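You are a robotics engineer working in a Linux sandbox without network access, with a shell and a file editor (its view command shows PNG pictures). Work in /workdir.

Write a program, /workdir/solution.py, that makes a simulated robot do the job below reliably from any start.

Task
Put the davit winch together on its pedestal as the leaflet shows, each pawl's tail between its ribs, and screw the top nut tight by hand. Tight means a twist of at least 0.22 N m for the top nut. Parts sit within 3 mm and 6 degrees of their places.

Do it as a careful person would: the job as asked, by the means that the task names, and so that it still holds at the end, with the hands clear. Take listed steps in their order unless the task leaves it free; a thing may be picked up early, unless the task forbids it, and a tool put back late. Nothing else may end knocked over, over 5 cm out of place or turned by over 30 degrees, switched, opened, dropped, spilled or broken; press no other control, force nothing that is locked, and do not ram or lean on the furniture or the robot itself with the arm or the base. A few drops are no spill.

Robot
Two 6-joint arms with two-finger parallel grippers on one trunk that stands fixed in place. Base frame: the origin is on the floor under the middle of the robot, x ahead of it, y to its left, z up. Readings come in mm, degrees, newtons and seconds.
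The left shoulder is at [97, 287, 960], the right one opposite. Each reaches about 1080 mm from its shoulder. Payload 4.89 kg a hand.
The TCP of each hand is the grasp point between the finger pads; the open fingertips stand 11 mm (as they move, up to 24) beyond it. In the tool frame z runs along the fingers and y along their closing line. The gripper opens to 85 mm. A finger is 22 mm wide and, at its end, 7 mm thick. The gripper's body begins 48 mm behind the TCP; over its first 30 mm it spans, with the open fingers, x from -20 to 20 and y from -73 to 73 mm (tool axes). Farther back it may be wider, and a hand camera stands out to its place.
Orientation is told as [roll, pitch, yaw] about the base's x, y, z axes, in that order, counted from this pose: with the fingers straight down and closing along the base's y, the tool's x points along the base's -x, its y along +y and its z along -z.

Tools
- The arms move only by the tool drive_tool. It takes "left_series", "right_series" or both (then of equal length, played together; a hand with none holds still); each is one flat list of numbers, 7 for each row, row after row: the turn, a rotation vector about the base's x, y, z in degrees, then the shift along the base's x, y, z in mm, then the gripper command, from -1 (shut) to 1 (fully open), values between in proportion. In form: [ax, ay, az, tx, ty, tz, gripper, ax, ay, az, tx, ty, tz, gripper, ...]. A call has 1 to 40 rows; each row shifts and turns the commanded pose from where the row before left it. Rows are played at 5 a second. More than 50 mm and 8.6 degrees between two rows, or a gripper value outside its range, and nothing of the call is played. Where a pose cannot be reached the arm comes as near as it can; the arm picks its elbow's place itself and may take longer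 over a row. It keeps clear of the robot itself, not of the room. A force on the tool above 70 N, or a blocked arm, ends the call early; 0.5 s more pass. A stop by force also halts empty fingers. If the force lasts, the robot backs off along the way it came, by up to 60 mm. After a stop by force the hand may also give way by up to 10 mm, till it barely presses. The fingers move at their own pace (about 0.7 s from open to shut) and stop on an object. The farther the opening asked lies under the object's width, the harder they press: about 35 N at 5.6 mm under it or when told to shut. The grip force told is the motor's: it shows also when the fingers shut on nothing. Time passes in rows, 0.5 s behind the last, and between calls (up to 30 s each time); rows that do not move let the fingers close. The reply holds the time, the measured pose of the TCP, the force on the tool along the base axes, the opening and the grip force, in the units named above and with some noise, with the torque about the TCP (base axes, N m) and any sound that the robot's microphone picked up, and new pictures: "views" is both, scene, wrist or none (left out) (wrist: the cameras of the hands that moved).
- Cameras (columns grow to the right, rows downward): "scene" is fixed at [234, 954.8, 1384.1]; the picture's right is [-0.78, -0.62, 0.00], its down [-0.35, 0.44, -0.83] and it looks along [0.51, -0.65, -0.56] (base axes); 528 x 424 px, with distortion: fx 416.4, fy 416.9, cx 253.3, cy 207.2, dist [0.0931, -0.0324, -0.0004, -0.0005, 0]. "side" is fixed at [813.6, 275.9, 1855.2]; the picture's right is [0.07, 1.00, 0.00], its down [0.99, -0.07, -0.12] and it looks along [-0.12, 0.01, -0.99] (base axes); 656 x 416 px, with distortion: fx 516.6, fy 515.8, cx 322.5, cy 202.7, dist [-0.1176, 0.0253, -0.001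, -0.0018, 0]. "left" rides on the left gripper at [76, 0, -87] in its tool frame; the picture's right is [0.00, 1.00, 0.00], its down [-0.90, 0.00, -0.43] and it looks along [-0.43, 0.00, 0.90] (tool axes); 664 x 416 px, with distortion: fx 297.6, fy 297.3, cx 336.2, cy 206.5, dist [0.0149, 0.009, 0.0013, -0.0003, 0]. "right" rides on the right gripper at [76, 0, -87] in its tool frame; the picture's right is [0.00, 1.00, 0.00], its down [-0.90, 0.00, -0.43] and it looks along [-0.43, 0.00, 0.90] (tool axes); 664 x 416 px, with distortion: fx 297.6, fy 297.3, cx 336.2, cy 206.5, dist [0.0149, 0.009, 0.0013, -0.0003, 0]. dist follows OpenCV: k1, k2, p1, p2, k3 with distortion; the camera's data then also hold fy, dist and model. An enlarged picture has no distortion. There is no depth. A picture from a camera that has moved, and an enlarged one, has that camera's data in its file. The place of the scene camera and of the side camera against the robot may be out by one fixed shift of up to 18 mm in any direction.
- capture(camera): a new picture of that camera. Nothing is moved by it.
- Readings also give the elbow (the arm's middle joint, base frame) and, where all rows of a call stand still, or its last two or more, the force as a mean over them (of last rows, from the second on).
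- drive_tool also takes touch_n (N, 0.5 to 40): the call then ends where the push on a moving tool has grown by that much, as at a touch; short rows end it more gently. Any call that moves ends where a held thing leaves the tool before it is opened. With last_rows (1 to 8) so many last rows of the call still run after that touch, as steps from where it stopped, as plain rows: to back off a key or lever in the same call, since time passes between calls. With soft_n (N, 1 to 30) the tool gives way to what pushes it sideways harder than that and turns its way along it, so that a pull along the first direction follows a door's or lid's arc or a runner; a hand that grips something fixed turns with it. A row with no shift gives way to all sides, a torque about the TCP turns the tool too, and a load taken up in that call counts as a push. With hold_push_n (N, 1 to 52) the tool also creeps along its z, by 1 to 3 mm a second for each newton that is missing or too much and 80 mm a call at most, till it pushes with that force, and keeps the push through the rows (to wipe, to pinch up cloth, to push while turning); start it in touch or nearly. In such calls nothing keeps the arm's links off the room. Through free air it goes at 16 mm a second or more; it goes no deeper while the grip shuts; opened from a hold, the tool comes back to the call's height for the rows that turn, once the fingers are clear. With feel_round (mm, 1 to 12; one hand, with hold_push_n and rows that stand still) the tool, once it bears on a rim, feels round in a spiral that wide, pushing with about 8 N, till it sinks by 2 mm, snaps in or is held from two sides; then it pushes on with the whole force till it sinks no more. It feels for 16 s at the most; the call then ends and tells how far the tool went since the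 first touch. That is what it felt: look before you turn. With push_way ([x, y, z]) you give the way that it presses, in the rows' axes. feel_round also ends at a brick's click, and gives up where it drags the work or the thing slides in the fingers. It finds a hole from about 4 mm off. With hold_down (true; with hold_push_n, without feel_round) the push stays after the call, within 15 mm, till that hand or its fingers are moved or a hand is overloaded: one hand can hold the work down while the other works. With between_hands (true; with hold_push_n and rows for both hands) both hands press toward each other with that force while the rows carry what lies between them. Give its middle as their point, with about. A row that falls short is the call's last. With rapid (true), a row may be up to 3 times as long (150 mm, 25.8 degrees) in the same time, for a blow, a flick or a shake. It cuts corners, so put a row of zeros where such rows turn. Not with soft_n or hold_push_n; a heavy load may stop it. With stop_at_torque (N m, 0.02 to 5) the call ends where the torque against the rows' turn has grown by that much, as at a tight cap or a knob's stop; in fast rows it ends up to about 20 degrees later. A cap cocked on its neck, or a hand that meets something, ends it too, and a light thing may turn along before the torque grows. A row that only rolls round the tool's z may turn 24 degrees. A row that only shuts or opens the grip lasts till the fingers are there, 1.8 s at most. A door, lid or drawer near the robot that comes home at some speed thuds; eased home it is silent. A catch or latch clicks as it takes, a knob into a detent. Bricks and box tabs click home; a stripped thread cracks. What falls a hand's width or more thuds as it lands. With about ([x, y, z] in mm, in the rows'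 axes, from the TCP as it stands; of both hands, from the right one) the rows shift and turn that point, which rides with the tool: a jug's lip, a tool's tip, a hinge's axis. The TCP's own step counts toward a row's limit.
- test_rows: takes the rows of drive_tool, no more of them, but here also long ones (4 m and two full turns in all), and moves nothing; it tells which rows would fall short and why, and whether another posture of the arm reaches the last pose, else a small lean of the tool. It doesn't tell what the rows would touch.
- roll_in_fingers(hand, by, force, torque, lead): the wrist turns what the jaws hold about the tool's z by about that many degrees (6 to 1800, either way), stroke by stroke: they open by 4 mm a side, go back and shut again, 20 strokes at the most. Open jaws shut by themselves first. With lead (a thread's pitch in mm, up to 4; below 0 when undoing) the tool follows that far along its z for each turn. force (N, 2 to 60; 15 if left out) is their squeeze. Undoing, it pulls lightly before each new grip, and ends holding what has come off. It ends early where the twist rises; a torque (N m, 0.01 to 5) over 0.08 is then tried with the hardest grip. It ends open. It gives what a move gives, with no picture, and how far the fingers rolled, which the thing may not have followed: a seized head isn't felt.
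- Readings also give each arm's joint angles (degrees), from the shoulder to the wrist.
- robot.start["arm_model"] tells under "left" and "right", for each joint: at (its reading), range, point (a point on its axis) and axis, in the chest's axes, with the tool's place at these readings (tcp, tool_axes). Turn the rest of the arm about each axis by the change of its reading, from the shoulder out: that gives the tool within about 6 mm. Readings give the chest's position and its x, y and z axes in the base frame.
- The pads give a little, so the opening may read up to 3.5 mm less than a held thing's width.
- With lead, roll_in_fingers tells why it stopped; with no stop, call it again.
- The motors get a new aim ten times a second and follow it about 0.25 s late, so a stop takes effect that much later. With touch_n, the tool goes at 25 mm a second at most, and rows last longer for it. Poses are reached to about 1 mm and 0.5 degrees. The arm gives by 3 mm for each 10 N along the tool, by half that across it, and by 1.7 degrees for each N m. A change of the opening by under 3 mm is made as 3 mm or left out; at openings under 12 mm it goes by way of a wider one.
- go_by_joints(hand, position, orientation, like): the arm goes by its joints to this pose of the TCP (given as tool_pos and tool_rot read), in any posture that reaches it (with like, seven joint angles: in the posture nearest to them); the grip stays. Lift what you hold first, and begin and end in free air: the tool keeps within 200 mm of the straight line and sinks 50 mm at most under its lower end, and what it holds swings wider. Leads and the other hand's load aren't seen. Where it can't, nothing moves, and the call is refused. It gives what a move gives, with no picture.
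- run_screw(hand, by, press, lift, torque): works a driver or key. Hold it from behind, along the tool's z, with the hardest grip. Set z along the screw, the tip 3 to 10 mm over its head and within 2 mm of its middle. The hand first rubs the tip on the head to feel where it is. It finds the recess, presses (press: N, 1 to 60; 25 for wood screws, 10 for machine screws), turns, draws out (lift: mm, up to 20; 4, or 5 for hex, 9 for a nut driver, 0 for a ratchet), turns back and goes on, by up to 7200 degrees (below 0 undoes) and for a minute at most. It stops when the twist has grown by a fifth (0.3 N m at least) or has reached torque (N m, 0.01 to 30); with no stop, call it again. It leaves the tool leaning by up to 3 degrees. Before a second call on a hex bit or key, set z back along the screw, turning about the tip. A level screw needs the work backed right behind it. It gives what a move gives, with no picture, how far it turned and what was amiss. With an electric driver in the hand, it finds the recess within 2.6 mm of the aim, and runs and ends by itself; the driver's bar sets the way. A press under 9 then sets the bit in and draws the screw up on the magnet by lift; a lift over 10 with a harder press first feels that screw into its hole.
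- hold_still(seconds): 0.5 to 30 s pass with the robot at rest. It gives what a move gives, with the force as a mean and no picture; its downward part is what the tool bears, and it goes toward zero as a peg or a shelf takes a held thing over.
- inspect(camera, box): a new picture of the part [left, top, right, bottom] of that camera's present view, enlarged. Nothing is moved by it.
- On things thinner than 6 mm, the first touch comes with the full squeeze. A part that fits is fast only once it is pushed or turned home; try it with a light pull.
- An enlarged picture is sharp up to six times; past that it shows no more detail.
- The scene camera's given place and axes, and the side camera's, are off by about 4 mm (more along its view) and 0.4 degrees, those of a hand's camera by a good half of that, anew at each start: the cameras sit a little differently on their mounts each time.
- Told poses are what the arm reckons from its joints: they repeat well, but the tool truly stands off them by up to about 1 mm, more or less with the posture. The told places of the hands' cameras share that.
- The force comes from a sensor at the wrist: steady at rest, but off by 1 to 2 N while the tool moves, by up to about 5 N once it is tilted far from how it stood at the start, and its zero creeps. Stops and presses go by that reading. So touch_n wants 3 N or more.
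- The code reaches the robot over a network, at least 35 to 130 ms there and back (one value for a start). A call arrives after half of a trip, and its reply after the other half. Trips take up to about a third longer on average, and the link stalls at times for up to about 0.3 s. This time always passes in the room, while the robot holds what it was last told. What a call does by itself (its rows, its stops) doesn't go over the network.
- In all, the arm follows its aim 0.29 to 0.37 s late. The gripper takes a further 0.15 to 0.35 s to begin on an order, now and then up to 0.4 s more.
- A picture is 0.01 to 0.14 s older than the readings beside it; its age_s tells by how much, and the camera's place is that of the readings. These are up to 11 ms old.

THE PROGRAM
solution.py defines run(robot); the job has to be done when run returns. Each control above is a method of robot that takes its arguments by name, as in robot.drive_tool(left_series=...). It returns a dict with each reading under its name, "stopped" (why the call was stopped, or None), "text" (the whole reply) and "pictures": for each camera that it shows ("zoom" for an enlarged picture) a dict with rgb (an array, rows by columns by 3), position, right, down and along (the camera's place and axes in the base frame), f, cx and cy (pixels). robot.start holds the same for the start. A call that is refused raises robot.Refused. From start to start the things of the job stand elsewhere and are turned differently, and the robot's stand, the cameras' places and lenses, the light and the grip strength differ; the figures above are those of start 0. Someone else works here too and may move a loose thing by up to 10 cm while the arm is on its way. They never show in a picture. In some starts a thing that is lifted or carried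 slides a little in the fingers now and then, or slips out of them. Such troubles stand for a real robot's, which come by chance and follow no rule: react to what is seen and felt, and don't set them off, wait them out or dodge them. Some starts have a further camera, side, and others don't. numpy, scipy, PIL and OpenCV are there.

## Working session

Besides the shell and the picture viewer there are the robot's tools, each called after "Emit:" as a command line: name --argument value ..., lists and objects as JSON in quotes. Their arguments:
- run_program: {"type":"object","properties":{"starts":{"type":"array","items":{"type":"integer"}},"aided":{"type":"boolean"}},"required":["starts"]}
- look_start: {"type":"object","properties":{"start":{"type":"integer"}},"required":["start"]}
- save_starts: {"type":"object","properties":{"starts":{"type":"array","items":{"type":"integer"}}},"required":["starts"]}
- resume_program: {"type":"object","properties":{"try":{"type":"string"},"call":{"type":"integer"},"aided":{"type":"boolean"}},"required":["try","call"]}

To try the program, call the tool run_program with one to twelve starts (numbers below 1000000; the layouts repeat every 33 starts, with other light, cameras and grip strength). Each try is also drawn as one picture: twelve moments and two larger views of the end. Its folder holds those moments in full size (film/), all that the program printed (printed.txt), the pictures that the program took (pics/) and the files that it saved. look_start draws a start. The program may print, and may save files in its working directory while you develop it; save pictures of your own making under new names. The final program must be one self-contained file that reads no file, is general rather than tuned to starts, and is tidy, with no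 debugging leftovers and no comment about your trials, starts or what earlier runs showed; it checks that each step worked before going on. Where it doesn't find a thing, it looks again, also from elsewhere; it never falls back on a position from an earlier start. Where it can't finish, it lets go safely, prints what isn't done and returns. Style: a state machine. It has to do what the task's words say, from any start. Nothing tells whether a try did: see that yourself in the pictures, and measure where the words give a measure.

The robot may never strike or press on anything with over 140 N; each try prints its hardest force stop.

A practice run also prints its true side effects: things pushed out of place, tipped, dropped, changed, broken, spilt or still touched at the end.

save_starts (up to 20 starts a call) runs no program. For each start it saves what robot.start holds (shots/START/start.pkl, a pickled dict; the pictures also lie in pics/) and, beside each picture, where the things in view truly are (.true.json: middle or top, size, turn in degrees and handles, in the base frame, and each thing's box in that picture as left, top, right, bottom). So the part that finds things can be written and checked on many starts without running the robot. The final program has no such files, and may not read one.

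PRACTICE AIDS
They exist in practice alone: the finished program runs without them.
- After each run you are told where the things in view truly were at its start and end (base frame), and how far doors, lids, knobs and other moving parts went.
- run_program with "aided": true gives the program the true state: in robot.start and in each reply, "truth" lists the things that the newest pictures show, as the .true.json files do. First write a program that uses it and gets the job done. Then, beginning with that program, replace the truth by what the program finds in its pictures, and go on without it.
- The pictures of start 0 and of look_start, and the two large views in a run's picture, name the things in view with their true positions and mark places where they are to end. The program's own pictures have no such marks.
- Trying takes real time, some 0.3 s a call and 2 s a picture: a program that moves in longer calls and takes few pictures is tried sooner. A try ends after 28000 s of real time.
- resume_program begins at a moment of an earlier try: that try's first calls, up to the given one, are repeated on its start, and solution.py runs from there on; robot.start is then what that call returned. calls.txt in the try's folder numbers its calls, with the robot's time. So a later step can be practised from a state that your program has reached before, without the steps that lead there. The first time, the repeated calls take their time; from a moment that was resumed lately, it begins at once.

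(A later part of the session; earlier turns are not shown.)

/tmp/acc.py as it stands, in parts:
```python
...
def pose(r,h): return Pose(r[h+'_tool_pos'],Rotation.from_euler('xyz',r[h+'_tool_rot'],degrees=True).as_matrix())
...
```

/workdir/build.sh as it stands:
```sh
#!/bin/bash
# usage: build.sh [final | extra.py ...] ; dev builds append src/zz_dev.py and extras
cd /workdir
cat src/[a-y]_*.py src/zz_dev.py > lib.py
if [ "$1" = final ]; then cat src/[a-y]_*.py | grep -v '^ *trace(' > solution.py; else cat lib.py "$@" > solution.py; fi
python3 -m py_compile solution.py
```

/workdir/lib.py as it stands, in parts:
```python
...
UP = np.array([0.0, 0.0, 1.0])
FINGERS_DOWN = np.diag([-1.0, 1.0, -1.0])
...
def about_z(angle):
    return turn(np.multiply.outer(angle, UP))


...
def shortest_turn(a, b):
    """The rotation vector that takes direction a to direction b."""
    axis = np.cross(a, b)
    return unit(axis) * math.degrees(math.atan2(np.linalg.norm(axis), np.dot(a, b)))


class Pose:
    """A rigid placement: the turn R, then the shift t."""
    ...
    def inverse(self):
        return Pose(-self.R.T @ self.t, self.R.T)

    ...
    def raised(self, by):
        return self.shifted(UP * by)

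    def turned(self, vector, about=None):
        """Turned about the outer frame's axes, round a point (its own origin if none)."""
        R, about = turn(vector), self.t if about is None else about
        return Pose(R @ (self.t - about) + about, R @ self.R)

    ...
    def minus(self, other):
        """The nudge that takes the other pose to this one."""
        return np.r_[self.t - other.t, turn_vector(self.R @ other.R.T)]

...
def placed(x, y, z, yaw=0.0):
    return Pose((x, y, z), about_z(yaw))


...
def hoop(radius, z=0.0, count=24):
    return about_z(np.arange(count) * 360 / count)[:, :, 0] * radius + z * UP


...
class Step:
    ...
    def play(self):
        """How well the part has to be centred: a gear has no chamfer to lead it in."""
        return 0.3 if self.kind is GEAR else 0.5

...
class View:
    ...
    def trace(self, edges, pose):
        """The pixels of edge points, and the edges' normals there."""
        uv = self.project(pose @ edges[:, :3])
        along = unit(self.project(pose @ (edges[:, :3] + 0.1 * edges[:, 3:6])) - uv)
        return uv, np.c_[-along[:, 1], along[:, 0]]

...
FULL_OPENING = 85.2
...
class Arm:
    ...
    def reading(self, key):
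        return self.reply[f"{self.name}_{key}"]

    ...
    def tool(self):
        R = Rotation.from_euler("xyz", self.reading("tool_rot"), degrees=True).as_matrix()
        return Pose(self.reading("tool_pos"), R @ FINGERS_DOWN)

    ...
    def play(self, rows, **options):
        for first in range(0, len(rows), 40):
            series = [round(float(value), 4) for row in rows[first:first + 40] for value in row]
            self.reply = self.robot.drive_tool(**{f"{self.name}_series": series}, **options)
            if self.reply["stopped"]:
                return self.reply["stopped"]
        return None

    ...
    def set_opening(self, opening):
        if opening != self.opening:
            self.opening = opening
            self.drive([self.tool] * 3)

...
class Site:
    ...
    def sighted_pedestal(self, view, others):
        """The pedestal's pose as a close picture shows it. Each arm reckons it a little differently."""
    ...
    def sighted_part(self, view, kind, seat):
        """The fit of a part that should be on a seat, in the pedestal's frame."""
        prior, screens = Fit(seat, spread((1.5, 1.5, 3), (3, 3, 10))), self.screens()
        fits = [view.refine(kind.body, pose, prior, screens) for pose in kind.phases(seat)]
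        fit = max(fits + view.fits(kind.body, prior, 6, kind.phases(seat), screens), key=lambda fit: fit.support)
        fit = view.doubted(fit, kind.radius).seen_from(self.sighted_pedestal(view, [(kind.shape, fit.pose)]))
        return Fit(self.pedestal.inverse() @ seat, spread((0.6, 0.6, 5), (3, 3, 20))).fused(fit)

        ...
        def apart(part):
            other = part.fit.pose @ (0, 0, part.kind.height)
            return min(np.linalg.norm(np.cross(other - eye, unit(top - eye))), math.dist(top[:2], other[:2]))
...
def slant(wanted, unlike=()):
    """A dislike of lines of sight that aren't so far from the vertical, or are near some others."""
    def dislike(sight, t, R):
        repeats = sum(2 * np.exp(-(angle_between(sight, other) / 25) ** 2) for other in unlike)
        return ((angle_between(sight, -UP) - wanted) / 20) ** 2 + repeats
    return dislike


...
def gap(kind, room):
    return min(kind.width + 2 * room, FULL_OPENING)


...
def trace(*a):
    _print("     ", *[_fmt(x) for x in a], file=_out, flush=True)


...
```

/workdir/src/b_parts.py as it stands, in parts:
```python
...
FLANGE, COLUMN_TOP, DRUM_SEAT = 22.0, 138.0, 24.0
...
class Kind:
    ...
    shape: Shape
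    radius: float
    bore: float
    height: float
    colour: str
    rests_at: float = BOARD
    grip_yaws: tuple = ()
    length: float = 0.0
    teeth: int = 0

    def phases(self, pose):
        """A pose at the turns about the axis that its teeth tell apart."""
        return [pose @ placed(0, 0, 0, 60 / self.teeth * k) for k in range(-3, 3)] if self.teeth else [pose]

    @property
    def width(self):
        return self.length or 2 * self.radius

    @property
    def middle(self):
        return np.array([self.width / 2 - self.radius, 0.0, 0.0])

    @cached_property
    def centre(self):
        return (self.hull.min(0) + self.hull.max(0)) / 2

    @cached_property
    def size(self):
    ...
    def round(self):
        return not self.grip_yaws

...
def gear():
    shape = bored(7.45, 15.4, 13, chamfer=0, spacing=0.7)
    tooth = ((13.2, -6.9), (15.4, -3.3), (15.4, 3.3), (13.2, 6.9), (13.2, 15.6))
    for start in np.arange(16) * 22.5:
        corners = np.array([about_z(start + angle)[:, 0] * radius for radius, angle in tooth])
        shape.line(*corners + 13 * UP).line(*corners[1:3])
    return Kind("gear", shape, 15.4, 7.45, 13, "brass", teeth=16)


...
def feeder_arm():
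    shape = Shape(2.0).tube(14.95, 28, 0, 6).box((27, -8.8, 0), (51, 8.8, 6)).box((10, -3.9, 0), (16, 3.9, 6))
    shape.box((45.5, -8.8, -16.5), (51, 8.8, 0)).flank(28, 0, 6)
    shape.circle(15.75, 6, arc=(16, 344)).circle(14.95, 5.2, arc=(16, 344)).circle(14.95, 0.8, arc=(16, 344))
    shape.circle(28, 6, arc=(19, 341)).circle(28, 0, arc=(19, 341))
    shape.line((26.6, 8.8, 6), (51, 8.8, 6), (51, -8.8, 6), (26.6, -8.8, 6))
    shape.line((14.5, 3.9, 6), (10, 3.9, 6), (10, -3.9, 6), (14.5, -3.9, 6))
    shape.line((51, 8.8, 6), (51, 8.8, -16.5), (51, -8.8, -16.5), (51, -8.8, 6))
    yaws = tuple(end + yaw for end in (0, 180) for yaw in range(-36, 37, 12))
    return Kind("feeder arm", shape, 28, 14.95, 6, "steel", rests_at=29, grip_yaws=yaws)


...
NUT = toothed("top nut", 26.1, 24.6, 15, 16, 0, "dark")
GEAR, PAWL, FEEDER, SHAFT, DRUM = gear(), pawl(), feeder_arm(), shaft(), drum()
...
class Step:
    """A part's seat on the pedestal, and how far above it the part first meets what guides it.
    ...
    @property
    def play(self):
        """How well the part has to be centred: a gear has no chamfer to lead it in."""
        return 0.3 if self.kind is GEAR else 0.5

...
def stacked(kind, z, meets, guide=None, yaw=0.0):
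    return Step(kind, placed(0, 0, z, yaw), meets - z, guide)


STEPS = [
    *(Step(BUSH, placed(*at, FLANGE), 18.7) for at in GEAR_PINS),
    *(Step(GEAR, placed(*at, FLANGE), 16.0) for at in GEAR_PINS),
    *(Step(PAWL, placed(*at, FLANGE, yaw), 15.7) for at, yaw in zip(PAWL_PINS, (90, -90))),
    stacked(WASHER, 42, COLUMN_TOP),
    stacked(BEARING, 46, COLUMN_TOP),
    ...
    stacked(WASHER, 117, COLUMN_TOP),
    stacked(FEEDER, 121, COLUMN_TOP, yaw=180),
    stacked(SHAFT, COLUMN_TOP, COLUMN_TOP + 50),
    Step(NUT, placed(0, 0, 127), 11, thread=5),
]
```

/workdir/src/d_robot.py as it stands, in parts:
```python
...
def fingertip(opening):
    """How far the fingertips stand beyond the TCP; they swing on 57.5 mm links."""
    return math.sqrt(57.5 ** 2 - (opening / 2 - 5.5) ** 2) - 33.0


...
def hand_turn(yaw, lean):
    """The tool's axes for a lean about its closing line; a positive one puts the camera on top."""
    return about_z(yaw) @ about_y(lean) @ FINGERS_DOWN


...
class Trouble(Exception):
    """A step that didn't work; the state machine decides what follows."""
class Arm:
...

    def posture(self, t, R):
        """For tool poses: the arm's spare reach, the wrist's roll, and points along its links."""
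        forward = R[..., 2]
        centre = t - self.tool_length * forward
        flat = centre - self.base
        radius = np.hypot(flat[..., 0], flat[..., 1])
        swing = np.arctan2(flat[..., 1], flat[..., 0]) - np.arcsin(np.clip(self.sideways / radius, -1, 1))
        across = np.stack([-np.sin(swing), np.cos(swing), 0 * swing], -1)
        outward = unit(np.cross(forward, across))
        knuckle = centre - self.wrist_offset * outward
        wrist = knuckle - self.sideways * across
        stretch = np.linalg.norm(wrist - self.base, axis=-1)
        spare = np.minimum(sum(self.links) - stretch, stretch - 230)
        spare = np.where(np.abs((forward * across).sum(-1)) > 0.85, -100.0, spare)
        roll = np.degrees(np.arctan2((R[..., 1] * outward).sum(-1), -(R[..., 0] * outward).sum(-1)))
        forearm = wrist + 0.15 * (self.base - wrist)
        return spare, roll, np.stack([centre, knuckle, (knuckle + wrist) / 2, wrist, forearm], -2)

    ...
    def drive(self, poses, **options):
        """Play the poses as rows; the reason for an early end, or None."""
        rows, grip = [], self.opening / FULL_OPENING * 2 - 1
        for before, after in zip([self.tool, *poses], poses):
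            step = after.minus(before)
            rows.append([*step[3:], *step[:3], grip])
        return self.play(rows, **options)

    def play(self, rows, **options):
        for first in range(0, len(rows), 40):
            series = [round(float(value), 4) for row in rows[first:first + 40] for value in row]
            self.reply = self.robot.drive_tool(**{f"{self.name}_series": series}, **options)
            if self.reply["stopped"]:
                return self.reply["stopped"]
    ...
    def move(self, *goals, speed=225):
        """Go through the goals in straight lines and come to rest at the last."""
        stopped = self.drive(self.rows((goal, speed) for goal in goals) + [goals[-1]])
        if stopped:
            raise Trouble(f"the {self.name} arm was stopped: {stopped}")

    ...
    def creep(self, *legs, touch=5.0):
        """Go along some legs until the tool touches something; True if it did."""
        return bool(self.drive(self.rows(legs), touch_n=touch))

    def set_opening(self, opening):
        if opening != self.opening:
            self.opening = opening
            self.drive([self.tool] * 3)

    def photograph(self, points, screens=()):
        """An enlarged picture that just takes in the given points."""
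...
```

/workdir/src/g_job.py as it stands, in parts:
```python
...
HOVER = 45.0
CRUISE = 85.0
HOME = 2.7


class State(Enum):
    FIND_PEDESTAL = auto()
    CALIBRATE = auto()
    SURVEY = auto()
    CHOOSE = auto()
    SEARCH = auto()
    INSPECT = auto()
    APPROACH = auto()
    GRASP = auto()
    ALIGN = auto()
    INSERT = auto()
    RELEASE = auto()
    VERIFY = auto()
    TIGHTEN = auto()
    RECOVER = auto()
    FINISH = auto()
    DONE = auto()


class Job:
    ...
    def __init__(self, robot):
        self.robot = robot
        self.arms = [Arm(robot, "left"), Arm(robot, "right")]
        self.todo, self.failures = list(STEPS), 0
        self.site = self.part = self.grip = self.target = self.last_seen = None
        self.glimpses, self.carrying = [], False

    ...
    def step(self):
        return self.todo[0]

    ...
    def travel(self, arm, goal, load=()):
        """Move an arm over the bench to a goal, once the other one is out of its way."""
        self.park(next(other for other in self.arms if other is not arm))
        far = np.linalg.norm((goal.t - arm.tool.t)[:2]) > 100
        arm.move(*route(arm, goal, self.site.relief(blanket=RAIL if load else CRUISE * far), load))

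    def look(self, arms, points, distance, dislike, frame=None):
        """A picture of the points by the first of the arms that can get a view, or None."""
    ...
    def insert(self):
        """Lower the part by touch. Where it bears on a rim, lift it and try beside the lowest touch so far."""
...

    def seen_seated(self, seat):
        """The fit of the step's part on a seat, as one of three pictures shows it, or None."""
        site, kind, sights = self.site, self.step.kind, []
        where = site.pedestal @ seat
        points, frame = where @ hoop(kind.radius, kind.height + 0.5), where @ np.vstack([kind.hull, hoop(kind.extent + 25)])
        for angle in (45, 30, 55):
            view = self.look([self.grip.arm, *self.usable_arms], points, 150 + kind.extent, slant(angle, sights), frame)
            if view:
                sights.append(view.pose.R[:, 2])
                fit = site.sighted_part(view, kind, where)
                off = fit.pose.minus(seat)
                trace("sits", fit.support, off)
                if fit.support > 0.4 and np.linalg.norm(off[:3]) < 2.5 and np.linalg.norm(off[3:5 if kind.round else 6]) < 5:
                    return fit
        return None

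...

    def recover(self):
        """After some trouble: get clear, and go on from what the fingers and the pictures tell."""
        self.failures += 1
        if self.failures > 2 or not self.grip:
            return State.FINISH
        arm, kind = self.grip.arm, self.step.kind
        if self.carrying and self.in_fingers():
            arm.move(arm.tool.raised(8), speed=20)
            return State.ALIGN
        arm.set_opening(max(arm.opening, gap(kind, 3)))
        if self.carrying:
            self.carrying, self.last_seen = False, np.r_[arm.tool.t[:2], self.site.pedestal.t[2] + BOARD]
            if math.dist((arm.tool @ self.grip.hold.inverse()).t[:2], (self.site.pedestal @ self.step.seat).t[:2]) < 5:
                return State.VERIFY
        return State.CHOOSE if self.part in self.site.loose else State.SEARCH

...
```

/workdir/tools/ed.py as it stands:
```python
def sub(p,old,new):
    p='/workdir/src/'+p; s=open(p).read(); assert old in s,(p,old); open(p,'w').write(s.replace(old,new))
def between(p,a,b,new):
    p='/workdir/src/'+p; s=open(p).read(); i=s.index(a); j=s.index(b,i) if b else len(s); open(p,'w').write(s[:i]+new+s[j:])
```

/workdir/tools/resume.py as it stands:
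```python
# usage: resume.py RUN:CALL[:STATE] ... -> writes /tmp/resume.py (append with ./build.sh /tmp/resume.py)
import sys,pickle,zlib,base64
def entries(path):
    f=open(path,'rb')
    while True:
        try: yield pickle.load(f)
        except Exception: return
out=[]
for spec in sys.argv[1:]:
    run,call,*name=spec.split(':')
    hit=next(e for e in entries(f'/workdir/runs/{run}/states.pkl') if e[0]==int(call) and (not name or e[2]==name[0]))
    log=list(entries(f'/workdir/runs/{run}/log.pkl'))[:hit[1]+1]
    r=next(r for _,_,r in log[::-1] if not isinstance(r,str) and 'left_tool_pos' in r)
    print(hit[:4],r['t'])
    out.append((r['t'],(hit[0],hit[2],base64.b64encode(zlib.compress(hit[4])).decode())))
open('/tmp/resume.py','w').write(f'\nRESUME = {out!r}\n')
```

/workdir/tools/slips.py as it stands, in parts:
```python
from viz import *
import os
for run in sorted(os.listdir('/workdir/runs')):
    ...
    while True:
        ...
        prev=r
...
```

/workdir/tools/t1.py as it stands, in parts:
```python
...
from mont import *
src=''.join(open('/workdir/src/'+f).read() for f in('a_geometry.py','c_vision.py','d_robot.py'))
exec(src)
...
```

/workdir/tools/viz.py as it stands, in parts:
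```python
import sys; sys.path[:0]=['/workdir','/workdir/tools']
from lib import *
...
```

```bash
cd /workdir && ./build.sh && cd tools && (timeout 560 python3 t11.py $(seq 0 32) > /tmp/t11.txt 2>&1; cat /tmp/t11.txt | awk -F'|' '{print substr($1,1,8), $NF, "  NONE:", gsub(/NONE/,"NONE")}')
```

```text
0 7s bus  top:l 0/1.2 c0.6   NONE: 0
1 7s bus  top:l 0/1.2 c0.6   NONE: 0
2 7s bus  top:l 0/1.2 c0.6   NONE: 0
3 7s bus  top:l 0/1.2 c0.6   NONE: 0
4 7s bus  top:l 0/1.2 c0.7   NONE: 0
5 6s bus  top:r 0/1.2 c0.6   NONE: 0
6 6s bus  top:r 0/1.2 c0.7   NONE: 0
7 8s bus  top:r 0/1.2 c0.8   NONE: 0
8 6s bus  top:r 0/1.2 c0.6   NONE: 0
9 7s bus  top:l 0/1.2 c0.6   NONE: 0
10 8s bu  top:l 0/1.2 c0.6   NONE: 0
11 7s bu  top:r 0/1.2 c0.7   NONE: 0
12 8s bu  top:l 0/1.2 c0.7   NONE: 0
13 7s bu  top:l 0/1.2 c0.6   NONE: 0
14 6s bu  top:l 0/1.2 c0.6   NONE: 0
15 6s bu  top:l 0/1.2 c0.6   NONE: 0
16 7s bu  top:l 0/1.2 c0.6   NONE: 0
17 7s bu  top:l 0/1.2 c0.7   NONE: 1
18 8s bu  top:l 0/1.2 c0.6   NONE: 0
19 7s bu  top:r 0/1.2 c0.7   NONE: 0
20 5s bu  top:r 0/1.2 c0.6   NONE: 0
21 6s bu  top:l 0/1.2 c0.6   NONE: 1
22 5s bu  top:r 0/1.2 c0.6   NONE: 0
23 7s bu  top:l 0/1.2 c0.6   NONE: 0
24 7s bu  top:l 0/1.2 c0.7   NONE: 0
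25 8s bu  top:r 0/1.2 c0.8   NONE: 0
26 8s bu  top:l 0/1.2 c0.6   NONE: 0
27 7s bu  top:r 0/1.2 c0.7   NONE: 1
28 7s bu  top:l 0/1.2 c0.6   NONE: 0
29 7s bu  top:r 0/1.2 c0.6   NONE: 0
30 6s bu  top:l 0/1.2 c0.6   NONE: 0
31 7s bu  top:l 0/1.2 c0.6   NONE: 0
32 8s bu  top:l 0/1.2 c1.0   NONE: 1
```

```bash
cd /workdir && grep NONE /tmp/t11.txt; grep -E "^(20|22|28) " /tmp/t11.txt
```

```text
17 7s bus:l 20/1.2 c0.9 | bus:r 20/1.2 c0.9 | gea:l 20/1.2 c1.3 | gea:r 20/1.2 c1.2 | paw:r 20/3.5 c1.8 | pawl:NONE | was:r 40/-6.0 c1.1 | bea:r 30/1.2 c1.0 | spa:r 40/1.2 c1.8 | bea:r 20/1.2 c0.9 | dru:l 20/1.2 c0.6 | low:l 10/-3.0 c0.7 | str:l 0/-1.0d2 c1.1 | upp:l 20/-3.0 c0.6 | was:r 10/-1.0d2 c1.4 | fee:r 20/-3.0 c0.9 | sha:r 20/-1.0d2 c1.1 | top:l 0/1.2 c0.7
21 6s bus:r 20/1.2 c0.8 | bus:r 20/1.2 c0.9 | gea:r 20/-1.0d2 c1.0 | gea:r 20/1.2 c1.2 | pawl:NONE | paw:r 0/3.5 c1.6 | was:r 40/-6.0 c1.0 | bea:r 30/1.2 c0.9 | spa:r 30/1.2 c1.5 | bea:r 10/1.2 c0.7 | dru:l 20/1.2 c0.5 | low:l 10/-3.0 c0.6 | str:l 0/-1.0d2 c1.0 | upp:l 20/-3.0 c0.6 | was:r 0/-1.0d2 c1.0 | fee:r 10/-3.0 c0.5 | sha:r 10/-1.0d2 c0.8 | top:l 0/1.2 c0.6
27 7s bus:r 20/1.2 c0.8 | bus:r 20/1.2 c0.9 | gea:r 20/1.2 c1.2 | gea:r 20/1.2 c1.2 | pawl:NONE | paw:r 0/3.5 c1.7 | was:r 40/-6.0 c1.1 | bea:r 30/1.2 c0.9 | spa:r 30/1.2 c1.5 | bea:r 10/1.2 c0.8 | dru:l 20/1.2 c0.6 | low:l 10/-3.0 c1.0 | str:r 0/-1.0d2 c0.9 | upp:l 20/-3.0 c0.7 | was:r 0/0.3 c1.1 | fee:r 0/-3.0 c0.7 | sha:r 0/-1.0d2 c0.9 | top:r 0/1.2 c0.7
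32 8s bus:l 20/1.2 c0.9 | bus:r 20/1.2 c0.9 | gea:l 20/1.2 c1.4 | gea:r 20/1.2 c1.2 | pawl:NONE | paw:r 0/3.5 c2.1 | was:r 40/-6.0 c1.1 | bea:r 30/1.2 c1.0 | spa:r 30/1.2 c1.6 | bea:r 20/1.2 c0.9 | dru:l 20/1.2 c0.6 | low:l 20/-6.0 c0.7 | str:r 0/-1.0d2 c1.2 | upp:l 20/-3.0 c0.6 | was:r 0/0.3 c1.2 | fee:r 0/-3.0 c0.7 | sha:r 0/1.2 c0.9 | top:l 0/1.2 c1.0
20 5s bus:r 20/1.2 c0.7 | bus:r 20/1.2 c1.0 | gea:r 20/1.2 c1.0 | gea:r 20/1.2 c1.3 | paw:r 20/3.5 c1.8 | paw:r 20/3.5 c1.6 | was:r 40/-6.0 c1.0 | bea:r 30/1.2 c0.8 | spa:r 30/1.2 c1.4 | bea:r 20/1.2 c0.7 | dru:r 30/1.2 c0.8 | low:r 10/-3.0 c0.4 | str:r 0/1.2 c1.3 | upp:r 10/-3.0 c0.5 | was:r 10/-1.0d2 c1.0 | fee:r 20/-3.0 c0.5 | sha:r 10/-1.0d2 c0.8 | top:r 0/1.2 c0.6
22 5s bus:r 20/1.2 c0.8 | bus:r 20/1.2 c1.1 | gea:r 20/1.2 c1.1 | gea:r 20/1.2 c1.4 | paw:r 20/3.5 c1.9 | paw:r 20/3.5 c1.7 | was:r 40/-6.0 c1.1 | bea:r 30/1.2 c0.8 | spa:r 30/1.2 c1.5 | bea:r 20/1.2 c0.7 | dru:r 20/1.2 c0.4 | low:r 10/-3.0 c0.5 | str:r 10/-1.0d2 c0.9 | upp:r 20/-3.0 c0.6 | was:r 0/0.3 c1.1 | fee:r 20/-3.0 c0.6 | sha:r 10/-1.0d2 c0.8 | top:r 0/1.2 c0.6
28 7s bus:l 20/1.2 c1.0 | bus:l 20/1.2 c0.8 | gea:l 20/1.2 c1.3 | gea:l 20/1.2 c1.2 | paw:l 20/3.5 c2.1 | paw:l 0/3.5 c2.0 | was:l 40/-6.0 c1.1 | bea:l 30/1.2 c0.9 | spa:l 30/1.2 c1.6 | bea:l 20/1.2 c0.8 | dru:l 20/1.2 c0.4 | low:l 10/-3.0 c0.5 | str:l 10/-1.0d2 c0.9 | upp:l 10/1.2 c1.4 | was:l 0/0.3 c1.0 | fee:l 30/-3.0 c1.1 | sha:l 20/-1.0d2 c1.2 | top:l 0/1.2 c0.6
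```

```bash
cd /workdir && python3 tools/resume.py 026_start1:370 && cat >> /tmp/resume.py <<'EOF'
def EXPERIMENT(job, robot):
    arm = job.grip.arm
    arm.reply = robot.start
    start = arm.tool
    def truth():
        r = robot.capture(camera=arm.name)
        T = r.get("truth") or []
        T = T["things"] if isinstance(T, dict) else T
        if isinstance(T, dict): T = sum((v["things"] if isinstance(v, dict) else v for v in T.values()), [])
        return [(t["name"][-8:], t["centre"][2], t["yaw"]) for t in T if any(w in t["name"] for w in ("feeder", "nut", "upper", "spindle"))]
    def show(w, t=False): trace(w, arm.reading("joint angles")[6], arm.tool.minus(start)[:3], arm.reading("wrist_force"), arm.reading("moment"), arm.width, str(arm.reply["stopped"])[:40], truth() if t else "")
    arm.opening = 64.8
    show("start", True)
    g = lambda: arm.opening / FULL_OPENING * 2 - 1
    arm.play([[0, 0, 24, 0, 0, 0, g()]] * 10 + [[0] * 6 + [g()]]); show("back")
    arm.set_opening(46); show("shut", True)
    for k in range(4):
        arm.play([[0, 0, -12, 0, 0, -0.05, g()]] * 4 + [[0] * 6 + [g()]] * 2, stop_at_torque=0.15); show("fast", True)
    for k in range(25):
        arm.play([[0, 0, -5, 0, 0, -0.02, g()]] + [[0] * 6 + [g()]] * 2); show("turn", k % 2 == 0 or abs(arm.reading("moment")[2]) > 0.15)
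        if abs(arm.reading("moment")[2]) > 0.45: break
    arm.set_opening(62); show("open", True)
EOF
./build.sh /tmp/resume.py
```

```text
(370, 133, 'ALIGN', 17) 821.9
```

Emit:
resume_program --try "027_start1" --call 382 --aided true

```text
start 1: the program ran to its end; ended at 946 s after 55 calls; force stops 0; side effects: none; picture: runs/029_start1/film.png
truly, at the start (base frame, mm): winch pedestal middle [748.0, 137.0, 794.0], turned -92.0 degrees; gear bush middle [660.0, 5.0, 742.0], turned -90.0 degrees; winch gear middle [720.0, 5.0, 740.0], turned -90.0 degrees; winch pawl middle [660.0, -107.0, 740.0], turned -90.0 degrees; roller bearing middle [795.0, 0.0, 744.0], turned -90.0 degrees; thrust washer middle [873.0, 0.0, 743.0], turned -90.0 degrees; gear bush middle [660.0, -45.0, 742.0], turned -90.0 degrees; winch gear middle [720.0, -60.0, 740.0], turned -90.0 degrees; winch pawl middle [660.0, -177.0, 740.0], turned -90.0 degrees; roller bearing middle [795.0, -75.0, 744.0], turned -90.0 degrees; thrust washer middle [873.0, -80.0, 743.0], turned -90.0 degrees; bearing spacer middle [725.0, -127.0, 742.0], turned -90.0 degrees; winch drum middle [910.0, 489.0, 779.0], turned -14.0 degrees; lower jaw middle [855.0, 330.0, 745.0], turned -90.0 degrees; stripper ring middle [639.0, 352.0, 739.0], turned -66.0 degrees; upper jaw middle [674.0, 473.0, 743.0], turned -121.0 degrees
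truly, at the end (base frame, mm): winch pedestal middle [748.0, 137.0, 794.0], turned -92.0 degrees; thrust washer middle [748.0, 137.0, 844.0], turned -79.0 degrees; winch drum middle [747.0, 137.0, 795.0], turned -53.0 degrees; lower jaw middle [747.0, 137.0, 825.0], turned -117.0 degrees; stripper ring middle [748.0, 136.0, 831.0], turned -90.0 degrees; upper jaw middle [747.0, 137.0, 837.0], turned -164.0 degrees; feeder arm middle [737.0, 140.0, 840.0], turned -108.0 degrees; winch spindle middle [749.0, 137.0, 845.0], turned -60.0 degrees; top nut middle [748.0, 137.0, 859.0], turned -156.0 degrees; gear board middle [770.0, -95.0, 743.0], turned -90.0 degrees; leaflet middle [1050.0, 155.0, 858.0], turned -90.0 degrees; drum board middle [770.0, 405.0, 733.0], turned -90.0 degrees
real time 381 cpu 1
```

```bash
cd /workdir && cut -c1-230 runs/029_start1/trace.txt
```

```text
      start -83.30 [0. 0. 0.] (1.20 0.80 -0.60) (-0.13 0.17 0.00) 64.80 None ((pper jaw 837.00 -152.00) (eder arm 840.00 -92.00) ( spindle 845.00 -60.00) (top nut 861.00 148.00))
      back 157.40 [ 0.2 -0.2  0. ] (0.30 0.70 -0.30) (-0.09 0.04 0.00) 64.80 None 
      shut 157.40 [ 0.1 -0.5  0.2] (-0.10 -0.30 -0.40) (0.16 -0.15 -0.04) 52.00 None ((pper jaw 837.00 -152.00) (eder arm 840.00 -92.00) ( spindle 845.00 -60.00) (top nut 861.00 149.00))
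      fast 109.00 [-0.3 -0.6  0. ] (1.70 0.50 1.40) (-0.12 0.20 -0.02) 52.00 None ((pper jaw 837.00 -152.00) (eder arm 840.00 -92.00) ( spindle 845.00 -60.00) (top nut 860.00 100.00))
      fast 61.00 [-0.6 -0.3 -0.2] (-1.90 -0.30 2.60) (-0.19 -0.05 0.00) 52.00 None ((pper jaw 837.00 -152.00) (eder arm 840.00 -92.00) ( spindle 845.00 -60.00) (top nut 860.00 52.00))
      fast 13.10 [-0.6 -0.1 -0.4] (-0.80 2.00 3.20) (0.24 0.24 -0.01) 52.00 None ((pper jaw 837.00 -152.00) (eder arm 840.00 -92.00) ( spindle 845.00 -60.00) (top nut 860.00 5.00))
      fast -35.20 [-0.4  0.3 -0.7] (-1.50 3.20 2.50) (-0.03 0.00 0.06) 52.00 None ((pper jaw 837.00 -152.00) (eder arm 840.00 -92.00) ( spindle 845.00 -60.00) (top nut 860.00 -43.00))
      turn -40.30 [-0.2  0.2 -0.7] (-3.40 2.70 4.00) (0.04 0.15 0.01) 52.00 None ((pper jaw 837.00 -153.00) (eder arm 840.00 -93.00) ( spindle 845.00 -60.00) (top nut 860.00 -48.00))
      turn -45.20 [-0.2  0.3 -0.7] (-2.00 2.70 2.80) (-0.01 0.18 0.05) 52.00 None 
      turn -50.00 [-0.2  0.2 -0.7] (-2.10 3.00 2.40) (-0.13 0.15 0.05) 52.00 None ((pper jaw 837.00 -153.00) (eder arm 840.00 -93.00) ( spindle 845.00 -60.00) (top nut 860.00 -58.00))
      turn -55.20 [-0.1  0.2 -0.8] (-2.80 3.40 2.70) (-0.13 0.14 0.06) 52.00 None 
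      turn -60.20 [-0.1  0.2 -0.8] (-3.80 3.00 2.80) (-0.04 0.02 0.05) 52.00 None ((pper jaw 837.00 -154.00) (eder arm 840.00 -94.00) ( spindle 845.00 -60.00) (top nut 860.00 -68.00))
      turn -65.20 [-0.1  0.2 -0.8] (-2.20 2.80 2.30) (-0.10 0.17 0.06) 52.00 None 
      turn -70.00 [ 0.   0.3 -0.8] (-2.80 3.00 3.00) (-0.04 0.11 0.05) 52.00 None ((pper jaw 837.00 -155.00) (eder arm 840.00 -96.00) ( spindle 845.00 -60.00) (top nut 860.00 -78.00))
      turn -75.10 [ 0.   0.3 -0.9] (0.70 1.10 2.50) (-0.16 0.27 0.03) 52.00 None 
      turn -79.80 [ 0.   0.3 -0.9] (2.00 0.30 1.40) (-0.06 0.24 0.05) 52.00 None ((pper jaw 837.00 -156.00) (eder arm 840.00 -97.00) ( spindle 845.00 -60.00) (top nut 860.00 -88.00))
      turn -84.80 [ 0.   0.3 -0.9] (1.00 0.80 1.70) (-0.15 -0.20 0.05) 52.00 None 
      turn -89.80 [ 0.1  0.2 -1. ] (0.60 1.40 3.10) (-0.15 0.30 0.07) 52.00 None ((pper jaw 837.00 -157.00) (eder arm 840.00 -99.00) ( spindle 845.00 -60.00) (top nut 860.00 -98.00))
      turn -95.00 [ 0.1  0.2 -1. ] (0.90 0.30 3.40) (0.00 0.31 0.06) 52.00 None 
      turn -100.00 [ 0.1  0.2 -1. ] (1.50 0.40 2.70) (-0.01 0.26 0.08) 52.00 None ((pper jaw 837.00 -158.00) (eder arm 840.00 -101.00) ( spindle 845.00 -60.00) (top nut 860.00 -108.00))
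      turn -105.10 [ 0.1  0.2 -1.1] (1.40 0.10 1.80) (-0.06 -0.13 0.08) 52.00 None 
      turn -109.90 [ 0.2  0.2 -1.1] (0.30 0.70 2.30) (-0.14 -0.22 0.11) 52.00 None ((pper jaw 837.00 -160.00) (eder arm 840.00 -104.00) ( spindle 845.00 -60.00) (top nut 860.00 -117.00))
      turn -114.90 [ 0.1  0.1 -1.2] (0.90 0.30 2.30) (-0.09 0.07 0.15) 51.60 None 
      turn -119.80 [ 0.1 -0.1 -1.4] (0.10 0.80 -0.30) (-0.23 -0.06 0.01) 51.10 None ((pper jaw 837.00 -161.00) (eder arm 840.00 -105.00) ( spindle 845.00 -60.00) (top nut 860.00 -122.00))
      turn -124.80 [ 0.  -0.1 -1.3] (0.20 0.40 0.00) (-0.08 -0.04 0.14) 50.40 None 
      turn -129.40 [ 0.  -0.1 -1.3] (0.80 0.40 0.10) (-0.09 -0.10 0.17) 50.40 None ((pper jaw 837.00 -162.00) (eder arm 840.00 -107.00) ( spindle 845.00 -60.00) (top nut 860.00 -127.00))
      turn -134.30 [-0.1 -0.1 -1.3] (0.30 0.80 0.40) (-0.08 0.17 0.19) 50.40 None ((pper jaw 837.00 -162.00) (eder arm 840.00 -107.00) ( spindle 845.00 -60.00) (top nut 860.00 -132.00))
      turn -139.60 [-0.1 -0.1 -1.3] (-0.40 0.60 -0.10) (-0.09 -0.09 0.26) 50.40 None ((pper jaw 837.00 -163.00) (eder arm 840.00 -108.00) ( spindle 845.00 -60.00) (top nut 860.00 -137.00))
      turn -144.30 [-0.1 -0.1 -1.4] (-0.10 0.20 0.20) (-0.04 -0.03 0.29) 50.40 None ((pper jaw 837.00 -163.00) (eder arm 840.00 -108.00) ( spindle 845.00 -60.00) (top nut 859.00 -142.00))
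      turn -149.30 [-0.1 -0.1 -1.4] (1.50 0.90 0.00) (-0.11 0.15 0.36) 50.40 None ((pper jaw 837.00 -163.00) (eder arm 840.00 -108.00) ( spindle 845.00 -60.00) (top nut 859.00 -147.00))
      turn -154.20 [-0.1 -0.1 -1.4] (0.50 0.70 0.10) (-0.18 0.07 0.37) 49.90 None ((pper jaw 837.00 -164.00) (eder arm 840.00 -108.00) ( spindle 845.00 -60.00) (top nut 859.00 -151.00))
      turn -159.20 [ 0.  -0.1 -1.4] (0.50 -0.30 -0.40) (0.03 0.06 0.37) 50.40 None ((pper jaw 837.00 -164.00) (eder arm 840.00 -108.00) ( spindle 845.00 -60.00) (top nut 859.00 -156.00))
      open -159.80 [ 0.  -0.1 -1.4] (0.40 0.50 -0.30) (-0.06 0.04 0.00) 61.60 None ((pper jaw 837.00 -164.00) (eder arm 840.00 -108.00) ( spindle 845.00 -60.00) (top nut 859.00 -156.00))
!! real time 381 cpu 1
```

```bash
cd /workdir && cat tools/ed.py; python3 tools/slips.py 2>&1 | tail -30
```

```text
def sub(p,old,new):
    p='/workdir/src/'+p; s=open(p).read(); assert old in s,(p,old); open(p,'w').write(s.replace(old,new))
def between(p,a,b,new):
    p='/workdir/src/'+p; s=open(p).read(); i=s.index(a); j=s.index(b,i) if b else len(s); open(p,'w').write(s[:i]+new+s[j:])
011_start0 2 []
011_start1 2 []
011_start2 1 ['carry 1 call 55 6.0s after grip, moved [ 33.9  75.8 136.8] F 26.0 rows 40 stopped in row 17 ']
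012_start1 3 []
012_start3 2 ['carry 2 call 91 4.3s after grip, moved [ 39.9  33.  109.9] F 31.2 rows 30 stopped in row 9 (']
012_start4 1 []
017_start0 4 []
017_start1 4 []
017_start2 4 []
017_start3 5 ['carry 2 call 68 3.9s after grip, moved [41.8 34.3 37.5] F 31.1 rows 30 stopped in row 9 (']
017_start4 4 []
017_start5 3 []
023_start0 2 ['carry 2 call 69 8.1s after grip, moved [99.  85.8 59.3] F 24.2 rows 31 stopped in row 30 ']
023_start1 11 []
023_start3 10 []
023_start5 10 []
026_start1 7 []
028_start1 1 []
029_start1 1 []
```

```bash
cd /workdir && cat > /tmp/e1.py <<'EOF'
import sys; sys.path.insert(0,'/workdir/tools')
from ed import *
# --- kinds: turns instead of teeth
sub('b_parts.py','''    teeth: int = 0

    def phases(self, pose):
        """A pose at the turns about the axis that its teeth tell apart."""
        return [pose @ placed(0, 0, 0, 60 / self.teeth * k) for k in range(-3, 3)] if self.teeth else [pose]
''','''    turns: tuple = (0,)

    def phases(self, pose):
        """A pose at the small turns about the axis that have to be tried when looking for it."""
        return [pose @ placed(0, 0, 0, angle) for angle in self.turns]
''')
sub('b_parts.py','"brass", teeth=16)','"brass", turns=tuple(np.arange(-3, 3) * 3.75))')
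sub('b_parts.py','rests_at=29, grip_yaws=yaws)','rests_at=29, grip_yaws=yaws, turns=(0, -6, 6, -12, 12, -18, 18))')
sub('b_parts.py','''    stacked(FEEDER, 121, COLUMN_TOP, yaw=180),
    stacked(SHAFT, COLUMN_TOP, COLUMN_TOP + 50),
    Step(NUT, placed(0, 0, 127), 11, thread=5),
]''','''    stacked(FEEDER, 121, COLUMN_TOP, yaw=180),
    stacked(SHAFT, COLUMN_TOP, COLUMN_TOP + 50),
    Step(NUT, placed(0, 0, 126.6), 11.4, thread=5.2),
]
FEEDER_SEAT, NUT_SEAT = (step.seat for step in STEPS if step.kind in (FEEDER, NUT))
PITCH, TIGHT = 1.5, 0.22''')

sub('d_robot.py','''        return self.play(rows, **options)

    def play(self, rows, **options):
        for first in range(0, len(rows), 40):
            series = [round(float(value), 4) for row in rows[first:first + 40] for value in row]
''','''        return self.play(rows, **options)

    def play(self, steps, **options):
        rows = [[*step[3:], *step[:3], self.opening / FULL_OPENING * 2 - 1] for step in steps]
        for first in range(0, len(rows), 40):
            series = [round(float(value), 4) for row in rows[first:first + 40] for value in row]
''')
between('d_robot.py','''        rows, grip = [], self.opening / FULL_OPENING * 2 - 1
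''','''    def play(self''','''        return self.play([after.minus(before) for before, after in zip([self.tool, *poses], poses)], **options)

''')
sub('d_robot.py','''    def posture(self, t, R):''','''    @property
    def roll(self):
        """The wrist's roll; it grows as the hand, seen from above, turns clockwise."""
        return float(self.posture(self.tool.t, self.tool.R)[1])

    def posture(self, t, R):''')
sub('d_robot.py','''    def set_opening(self, opening):''','''    def upright(self, point, roll):
        """The tool pose at a point with the fingers straight down and the wrist at a roll."""
        return Pose(point, about_z(self.posture(point, FINGERS_DOWN)[1] - roll) @ FINGERS_DOWN)

    def screw(self, roll, speed, **options):
        """Turn the upright hand to a roll of the wrist, along the thread; True if it was stopped early."""
        rows = int(abs(roll - self.roll) * 5 / speed) + 1
        angle = (self.roll - roll) / rows
        return bool(self.play([(0, 0, PITCH * angle / 360, 0, 0, angle)] * rows, **options))

    def twist(self):
        """The torque that resists a clockwise turn, as the median of some readings."""
        readings = []
        for _ in range(3):
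            self.reply = self.robot.hold_still(seconds=0.5)
            readings.append(self.reading("moment")[2])
        trace("twist", readings)
        return float(np.median(readings))

    def set_opening(self, opening):''')

between('g_job.py','''    def seen_seated(self, seat):''','''    def recover(self):''','''    def seen_seated(self, kind, seat, free_turn=5):
        """The fit of a part on its seat, as one of three pictures shows it."""
        site, sights = self.site, []
        site.seated = [(other, pose) for other, pose in site.seated if other is not kind or math.dist(pose.t, seat.t) > 10]
        where = site.pedestal @ seat
        points, frame = where @ hoop(kind.extent, kind.height + 0.5), where @ np.vstack([kind.hull, hoop(kind.extent + 25)])
        for angle in (45, 30, 55):
            view = self.look([self.grip.arm, *self.usable_arms], points, 150 + kind.extent, slant(angle, sights), frame)
            if view:
                sights.append(view.pose.R[:, 2])
                fit = site.sighted_part(view, kind, where)
                off = fit.pose.minus(seat)
                trace("sits", fit.support, off)
                if (fit.support > 0.4 and np.linalg.norm(off[:3]) < 2.5 and np.linalg.norm(off[3:5]) < 5
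                        and (kind.round or abs(off[5]) < free_turn)):
                    site.seated.append((kind, fit.pose))
                    return fit.pose
        self.last_seen = where.t
        raise Trouble(f"the {kind.name} doesn't sit in its place")

    def verify(self):
        """See that the part sits in its place."""
        self.seen_seated(self.step.kind, self.step.seat.raised(self.step.thread))
        self.todo.pop(0)
        self.failures, self.site.mistaken = 0, []
        return State.CHOOSE

    def reach_down(self, goal, opening):
        """Lower the open fingers onto the winch, to a tool pose that is given in its frame."""
        arm, site = self.grip.arm, self.site
        arm.set_opening(opening)
        self.travel(arm, (site.pedestal @ goal).raised(HOVER))
        view = arm.photograph(site.pedestal @ np.vstack([hoop(60, FLANGE), hoop(45, COLUMN_TOP)]))
        goal = site.sighted_pedestal(view, []) @ goal
        goal = goal.turned(shortest_turn(goal.R[:, 2], -UP))
        arm.creep((goal.raised(HOVER - 10), 25), (goal, 20))
        if np.linalg.norm(goal.t - arm.tool.t) > 2.5:
            raise Trouble("the fingers met something on their way down to the winch")
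        return goal

    def stroke(self):
        """Turn the nut through the wrist's range or until it resists well; True if it does."""
        arm = self.grip.arm
        unloaded, twist, speed = arm.twist(), 0.0, 60
        arm.set_opening(NUT.width - 8)
        if abs(arm.width - NUT.width) > 4.5:
            raise Trouble("the top nut isn't in the fingers")
        while twist < FIRM and arm.roll < STROKE - 10:
            stopped = arm.screw(STROKE, speed, stop_at_torque=max(FIRM - 0.1 - twist, 0.12))
            twist, speed = arm.twist() - unloaded, 20 if stopped else speed
            trace("turned", arm.roll, twist, arm.width, arm.reading("wrist_force"), stopped)
        arm.set_opening(gap(NUT, 4.5))
        return twist >= FIRM

    def tighten(self):
        """Screw the nut down, stroke by stroke, until it bears more than the twist that is asked for."""
        arm, pedestal = self.grip.arm, self.site.pedestal
        point = pedestal @ (NUT_SEAT.t + (4.5 + fingertip(NUT.width)) * UP)
        start = self.reach_down(pedestal.inverse() @ arm.upright(point, -STROKE), gap(NUT, 4.5))
        for _ in range(8):
            if self.stroke():
                arm.move(arm.tool.raised(30), speed=60)
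                return State.REVIEW
            arm.screw(-STROKE, 115)
            arm.move(start)
        raise Trouble("the top nut turns without getting tight")

    def review(self):
        """See that the nut is down, and whether it has dragged the feeder arm round in its slot."""
        self.seen_seated(NUT, NUT_SEAT)
        askew = self.seen_seated(FEEDER, FEEDER_SEAT, 30).minus(FEEDER_SEAT)[5]
        self.finished = abs(askew) < 3.5
        return State.FINISH if self.finished else State.STRAIGHTEN

    def straighten(self):
        """Shut the fingers on the feeder's arm where it should be, a little against the nut's drag."""
        arm, pedestal = self.grip.arm, self.site.pedestal
        aim = FEEDER_SEAT @ placed(0, 0, 0, 1.5)
        goals = [aim @ Pose((44, 0, fingertip(18) - 2.5), hand_turn(yaw, 0)) for yaw in (0, 180)]
        goal = min(goals, key=lambda goal: abs(arm.posture(pedestal @ goal.t, pedestal.R @ goal.R)[1]))
        self.reach_down(goal, 56)
        arm.set_opening(14)
        trace("pinched", arm.width, arm.reading("wrist_force"), arm.reading("moment"))
        arm.set_opening(28)
        arm.move(arm.tool.raised(30), speed=60)
        return State.TIGHTEN

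''')
sub('g_job.py','''HOME = 2.7
''','''HOME = 2.7
STROKE = 150.0
FIRM = 2 * TIGHT
''')
sub('g_job.py','''    TIGHTEN = auto()
''','''    TIGHTEN = auto()
    REVIEW = auto()
    STRAIGHTEN = auto()
''')
sub('g_job.py','''        self.glimpses, self.carrying = [], False''','''        self.glimpses, self.carrying, self.finished = [], False, False''')
EOF
python3 /tmp/e1.py && grep -n "teeth" src/*.py; grep -n "VERIFY\|ALIGN top\|ALIGN shaft" runs/026_start1/trace.txt | tail -4; sed -n '/\[370\]/,/\[390\]/p' runs/026_start1/trace.txt | cut -c1-100
```

```text
src/a_geometry.py:125:    really there: the circle through a gear's tips is an edge only along the teeth.
150:[359] t794 VERIFY shaft
165:[370] t822 ALIGN top nut
172:[384] t844 VERIFY top nut
179:!! VERIFY: the top nut doesn't sit in its place
[370] t822 ALIGN top nut
      held 0.93 [ 0.42 -0.14 -0.4   0.14 -0.03  0.  ] [0.16 0.07 0.19 0.25 0.24 3.  ]
      pedestal 0.89 [-0.17 -0.11  0.22  0.01 -0.02 -0.03] [-0.09  0.02 -0.12] noise 2.16
      seat [-0.23 -0.15  0.22 -0.   -0.   -0.03]
[373] t827 INSERT top nut
      short [-0.15 -0.32 16.79] [ 0.25 -0.22 -1.01 -0.03 -0.13  0.  ] (0.40 0.50 -0.60) None
[382] t840 RELEASE top nut
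[384] t844 VERIFY top nut
      pedestal 0.89 [-0.31 -0.01 -0.05  0.02 -0.06 -0.02] [-0.21  0.12 -0.38] noise 1.57
      sits 1.00 [-0.39 -0.01 -5.99  0.12  0.08  1.72]
      pedestal 0.82 [ 0.29  0.3   0.09 -0.08  0.06  0.06] [ 0.43  0.41 -0.2 ] noise 1.69
      sits 0.68 [ 2.55  2.34 -4.95  2.91 -3.89 -0.09]
      pedestal 0.84 [-0.12 -0.15  0.05  0.08  0.    0.11] [-0.08 -0.11 -0.08] noise 1.60
      sits 0.98 [-0.02 -0.37 -5.85 -0.12 -0.08  3.23]
!! VERIFY: the top nut doesn't sit in its place
[390] t854 RECOVER top nut
```

```bash
cd /workdir && python3 tools/resume.py 026_start1:384 && ./build.sh /tmp/resume.py && sed -n '383,386p' runs/026_start1/calls.txt
```

```text
(384, 147, 'VERIFY', 17) 843.7
383 842.0 s drive_tool
384 843.7 s drive_tool
385 845.7 s drive_tool
386 845.7 s inspect
```

Emit:
resume_program --try "026_start1" --call 384

```text
start 1: the simulator could not run this start; take another
```

```bash
cd /workdir && ls runs | tail -4 && grep -c "" solution.py && grep -n "^RESUME" solution.py | cut -c1-60
```

```text
027_start1
028_start1
029_start1
030_start1
1973
1942:RESUME = None
1973:RESUME = [(843.7, (384, 'VERIFY', 'eJzte3lcTN///6TNkixv
```

Emit:
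resume_program --try "026_start1" --call 384

```text
start 1: the program ran to its end; ended at 3492 s after 2582 calls; force stops 0; side effects: none; picture: runs/031_start1/film.png
truly, at the start (base frame, mm): winch pedestal middle [748.0, 137.0, 794.0], turned -92.0 degrees; gear bush middle [660.0, 5.0, 742.0], turned -90.0 degrees; winch gear middle [720.0, 5.0, 740.0], turned -90.0 degrees; winch pawl middle [660.0, -107.0, 740.0], turned -90.0 degrees; roller bearing middle [795.0, 0.0, 744.0], turned -90.0 degrees; thrust washer middle [873.0, 0.0, 743.0], turned -90.0 degrees; gear bush middle [660.0, -45.0, 742.0], turned -90.0 degrees; winch gear middle [720.0, -60.0, 740.0], turned -90.0 degrees; winch pawl middle [660.0, -177.0, 740.0], turned -90.0 degrees; roller bearing middle [795.0, -75.0, 744.0], turned -90.0 degrees; thrust washer middle [873.0, -80.0, 743.0], turned -90.0 degrees; bearing spacer middle [725.0, -127.0, 742.0], turned -90.0 degrees; winch drum middle [910.0, 489.0, 779.0], turned -14.0 degrees; lower jaw middle [855.0, 330.0, 745.0], turned -90.0 degrees; stripper ring middle [639.0, 352.0, 739.0], turned -66.0 degrees; upper jaw middle [674.0, 473.0, 743.0], turned -121.0 degrees
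truly, at the end (base frame, mm): winch pedestal middle [812.0, 103.0, 794.0], turned -102.0 degrees; gear bush middle [806.0, 69.0, 755.0], turned -89.0 degrees; winch gear middle [820.0, 136.0, 753.0], turned -61.0 degrees; winch pawl middle [850.0, 96.0, 753.0], turned -101.0 degrees; roller bearing middle [813.0, 103.0, 817.0], turned -82.0 degrees; thrust washer middle [812.0, 104.0, 769.0], turned -112.0 degrees; gear bush middle [820.0, 136.0, 755.0], turned 67.0 degrees; winch gear middle [806.0, 69.0, 753.0], turned -93.0 degrees; winch pawl middle [775.0, 110.0, 753.0], turned 80.0 degrees; roller bearing middle [813.0, 103.0, 781.0], turned -81.0 degrees; thrust washer middle [813.0, 103.0, 843.0], turned -65.0 degrees; bearing spacer middle [812.0, 103.0, 799.0], turned -78.0 degrees; winch drum middle [813.0, 102.0, 795.0], turned -42.0 degrees; lower jaw middle [813.0, 102.0, 825.0], turned -105.0 degrees; stripper ring middle [813.0, 102.0, 831.0], turned -79.0 degrees; upper jaw middle [813.0, 102.0, 837.0], turned -153.0 degrees
TIGHTEN: the top nut isn't in the fingers
Traceback (most recent call last):
  File "solution.py", line 1968, in run
    _states(job, state, robot, base, open("states.pkl", "wb"))
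    ~~~~~~~^^^^^^^^^^^^^^^^^^^^^^^^^^^^^^^^^^^^^^^^^^^^^^^^^^^
  File "solution.py", line 1953, in _states
    state = job.advance(state)
  File "solution.py", line 1839, in advance
    return getattr(self, state.name.lower())()
           ~~~~~~~~~~~~~~~~~~~~~~~~~~~~~~~~~^^
  File "solution.py", line 1823, in recover
    arm, kind = self.grip.arm, self.step.kind
                               ^^^^^^^^^
  File "solution.py", line 1462, in step
    return self.todo[0]
           ~~~~~~~~~^^^
IndexError: list index out of range

real time 24791 cpu 17
```

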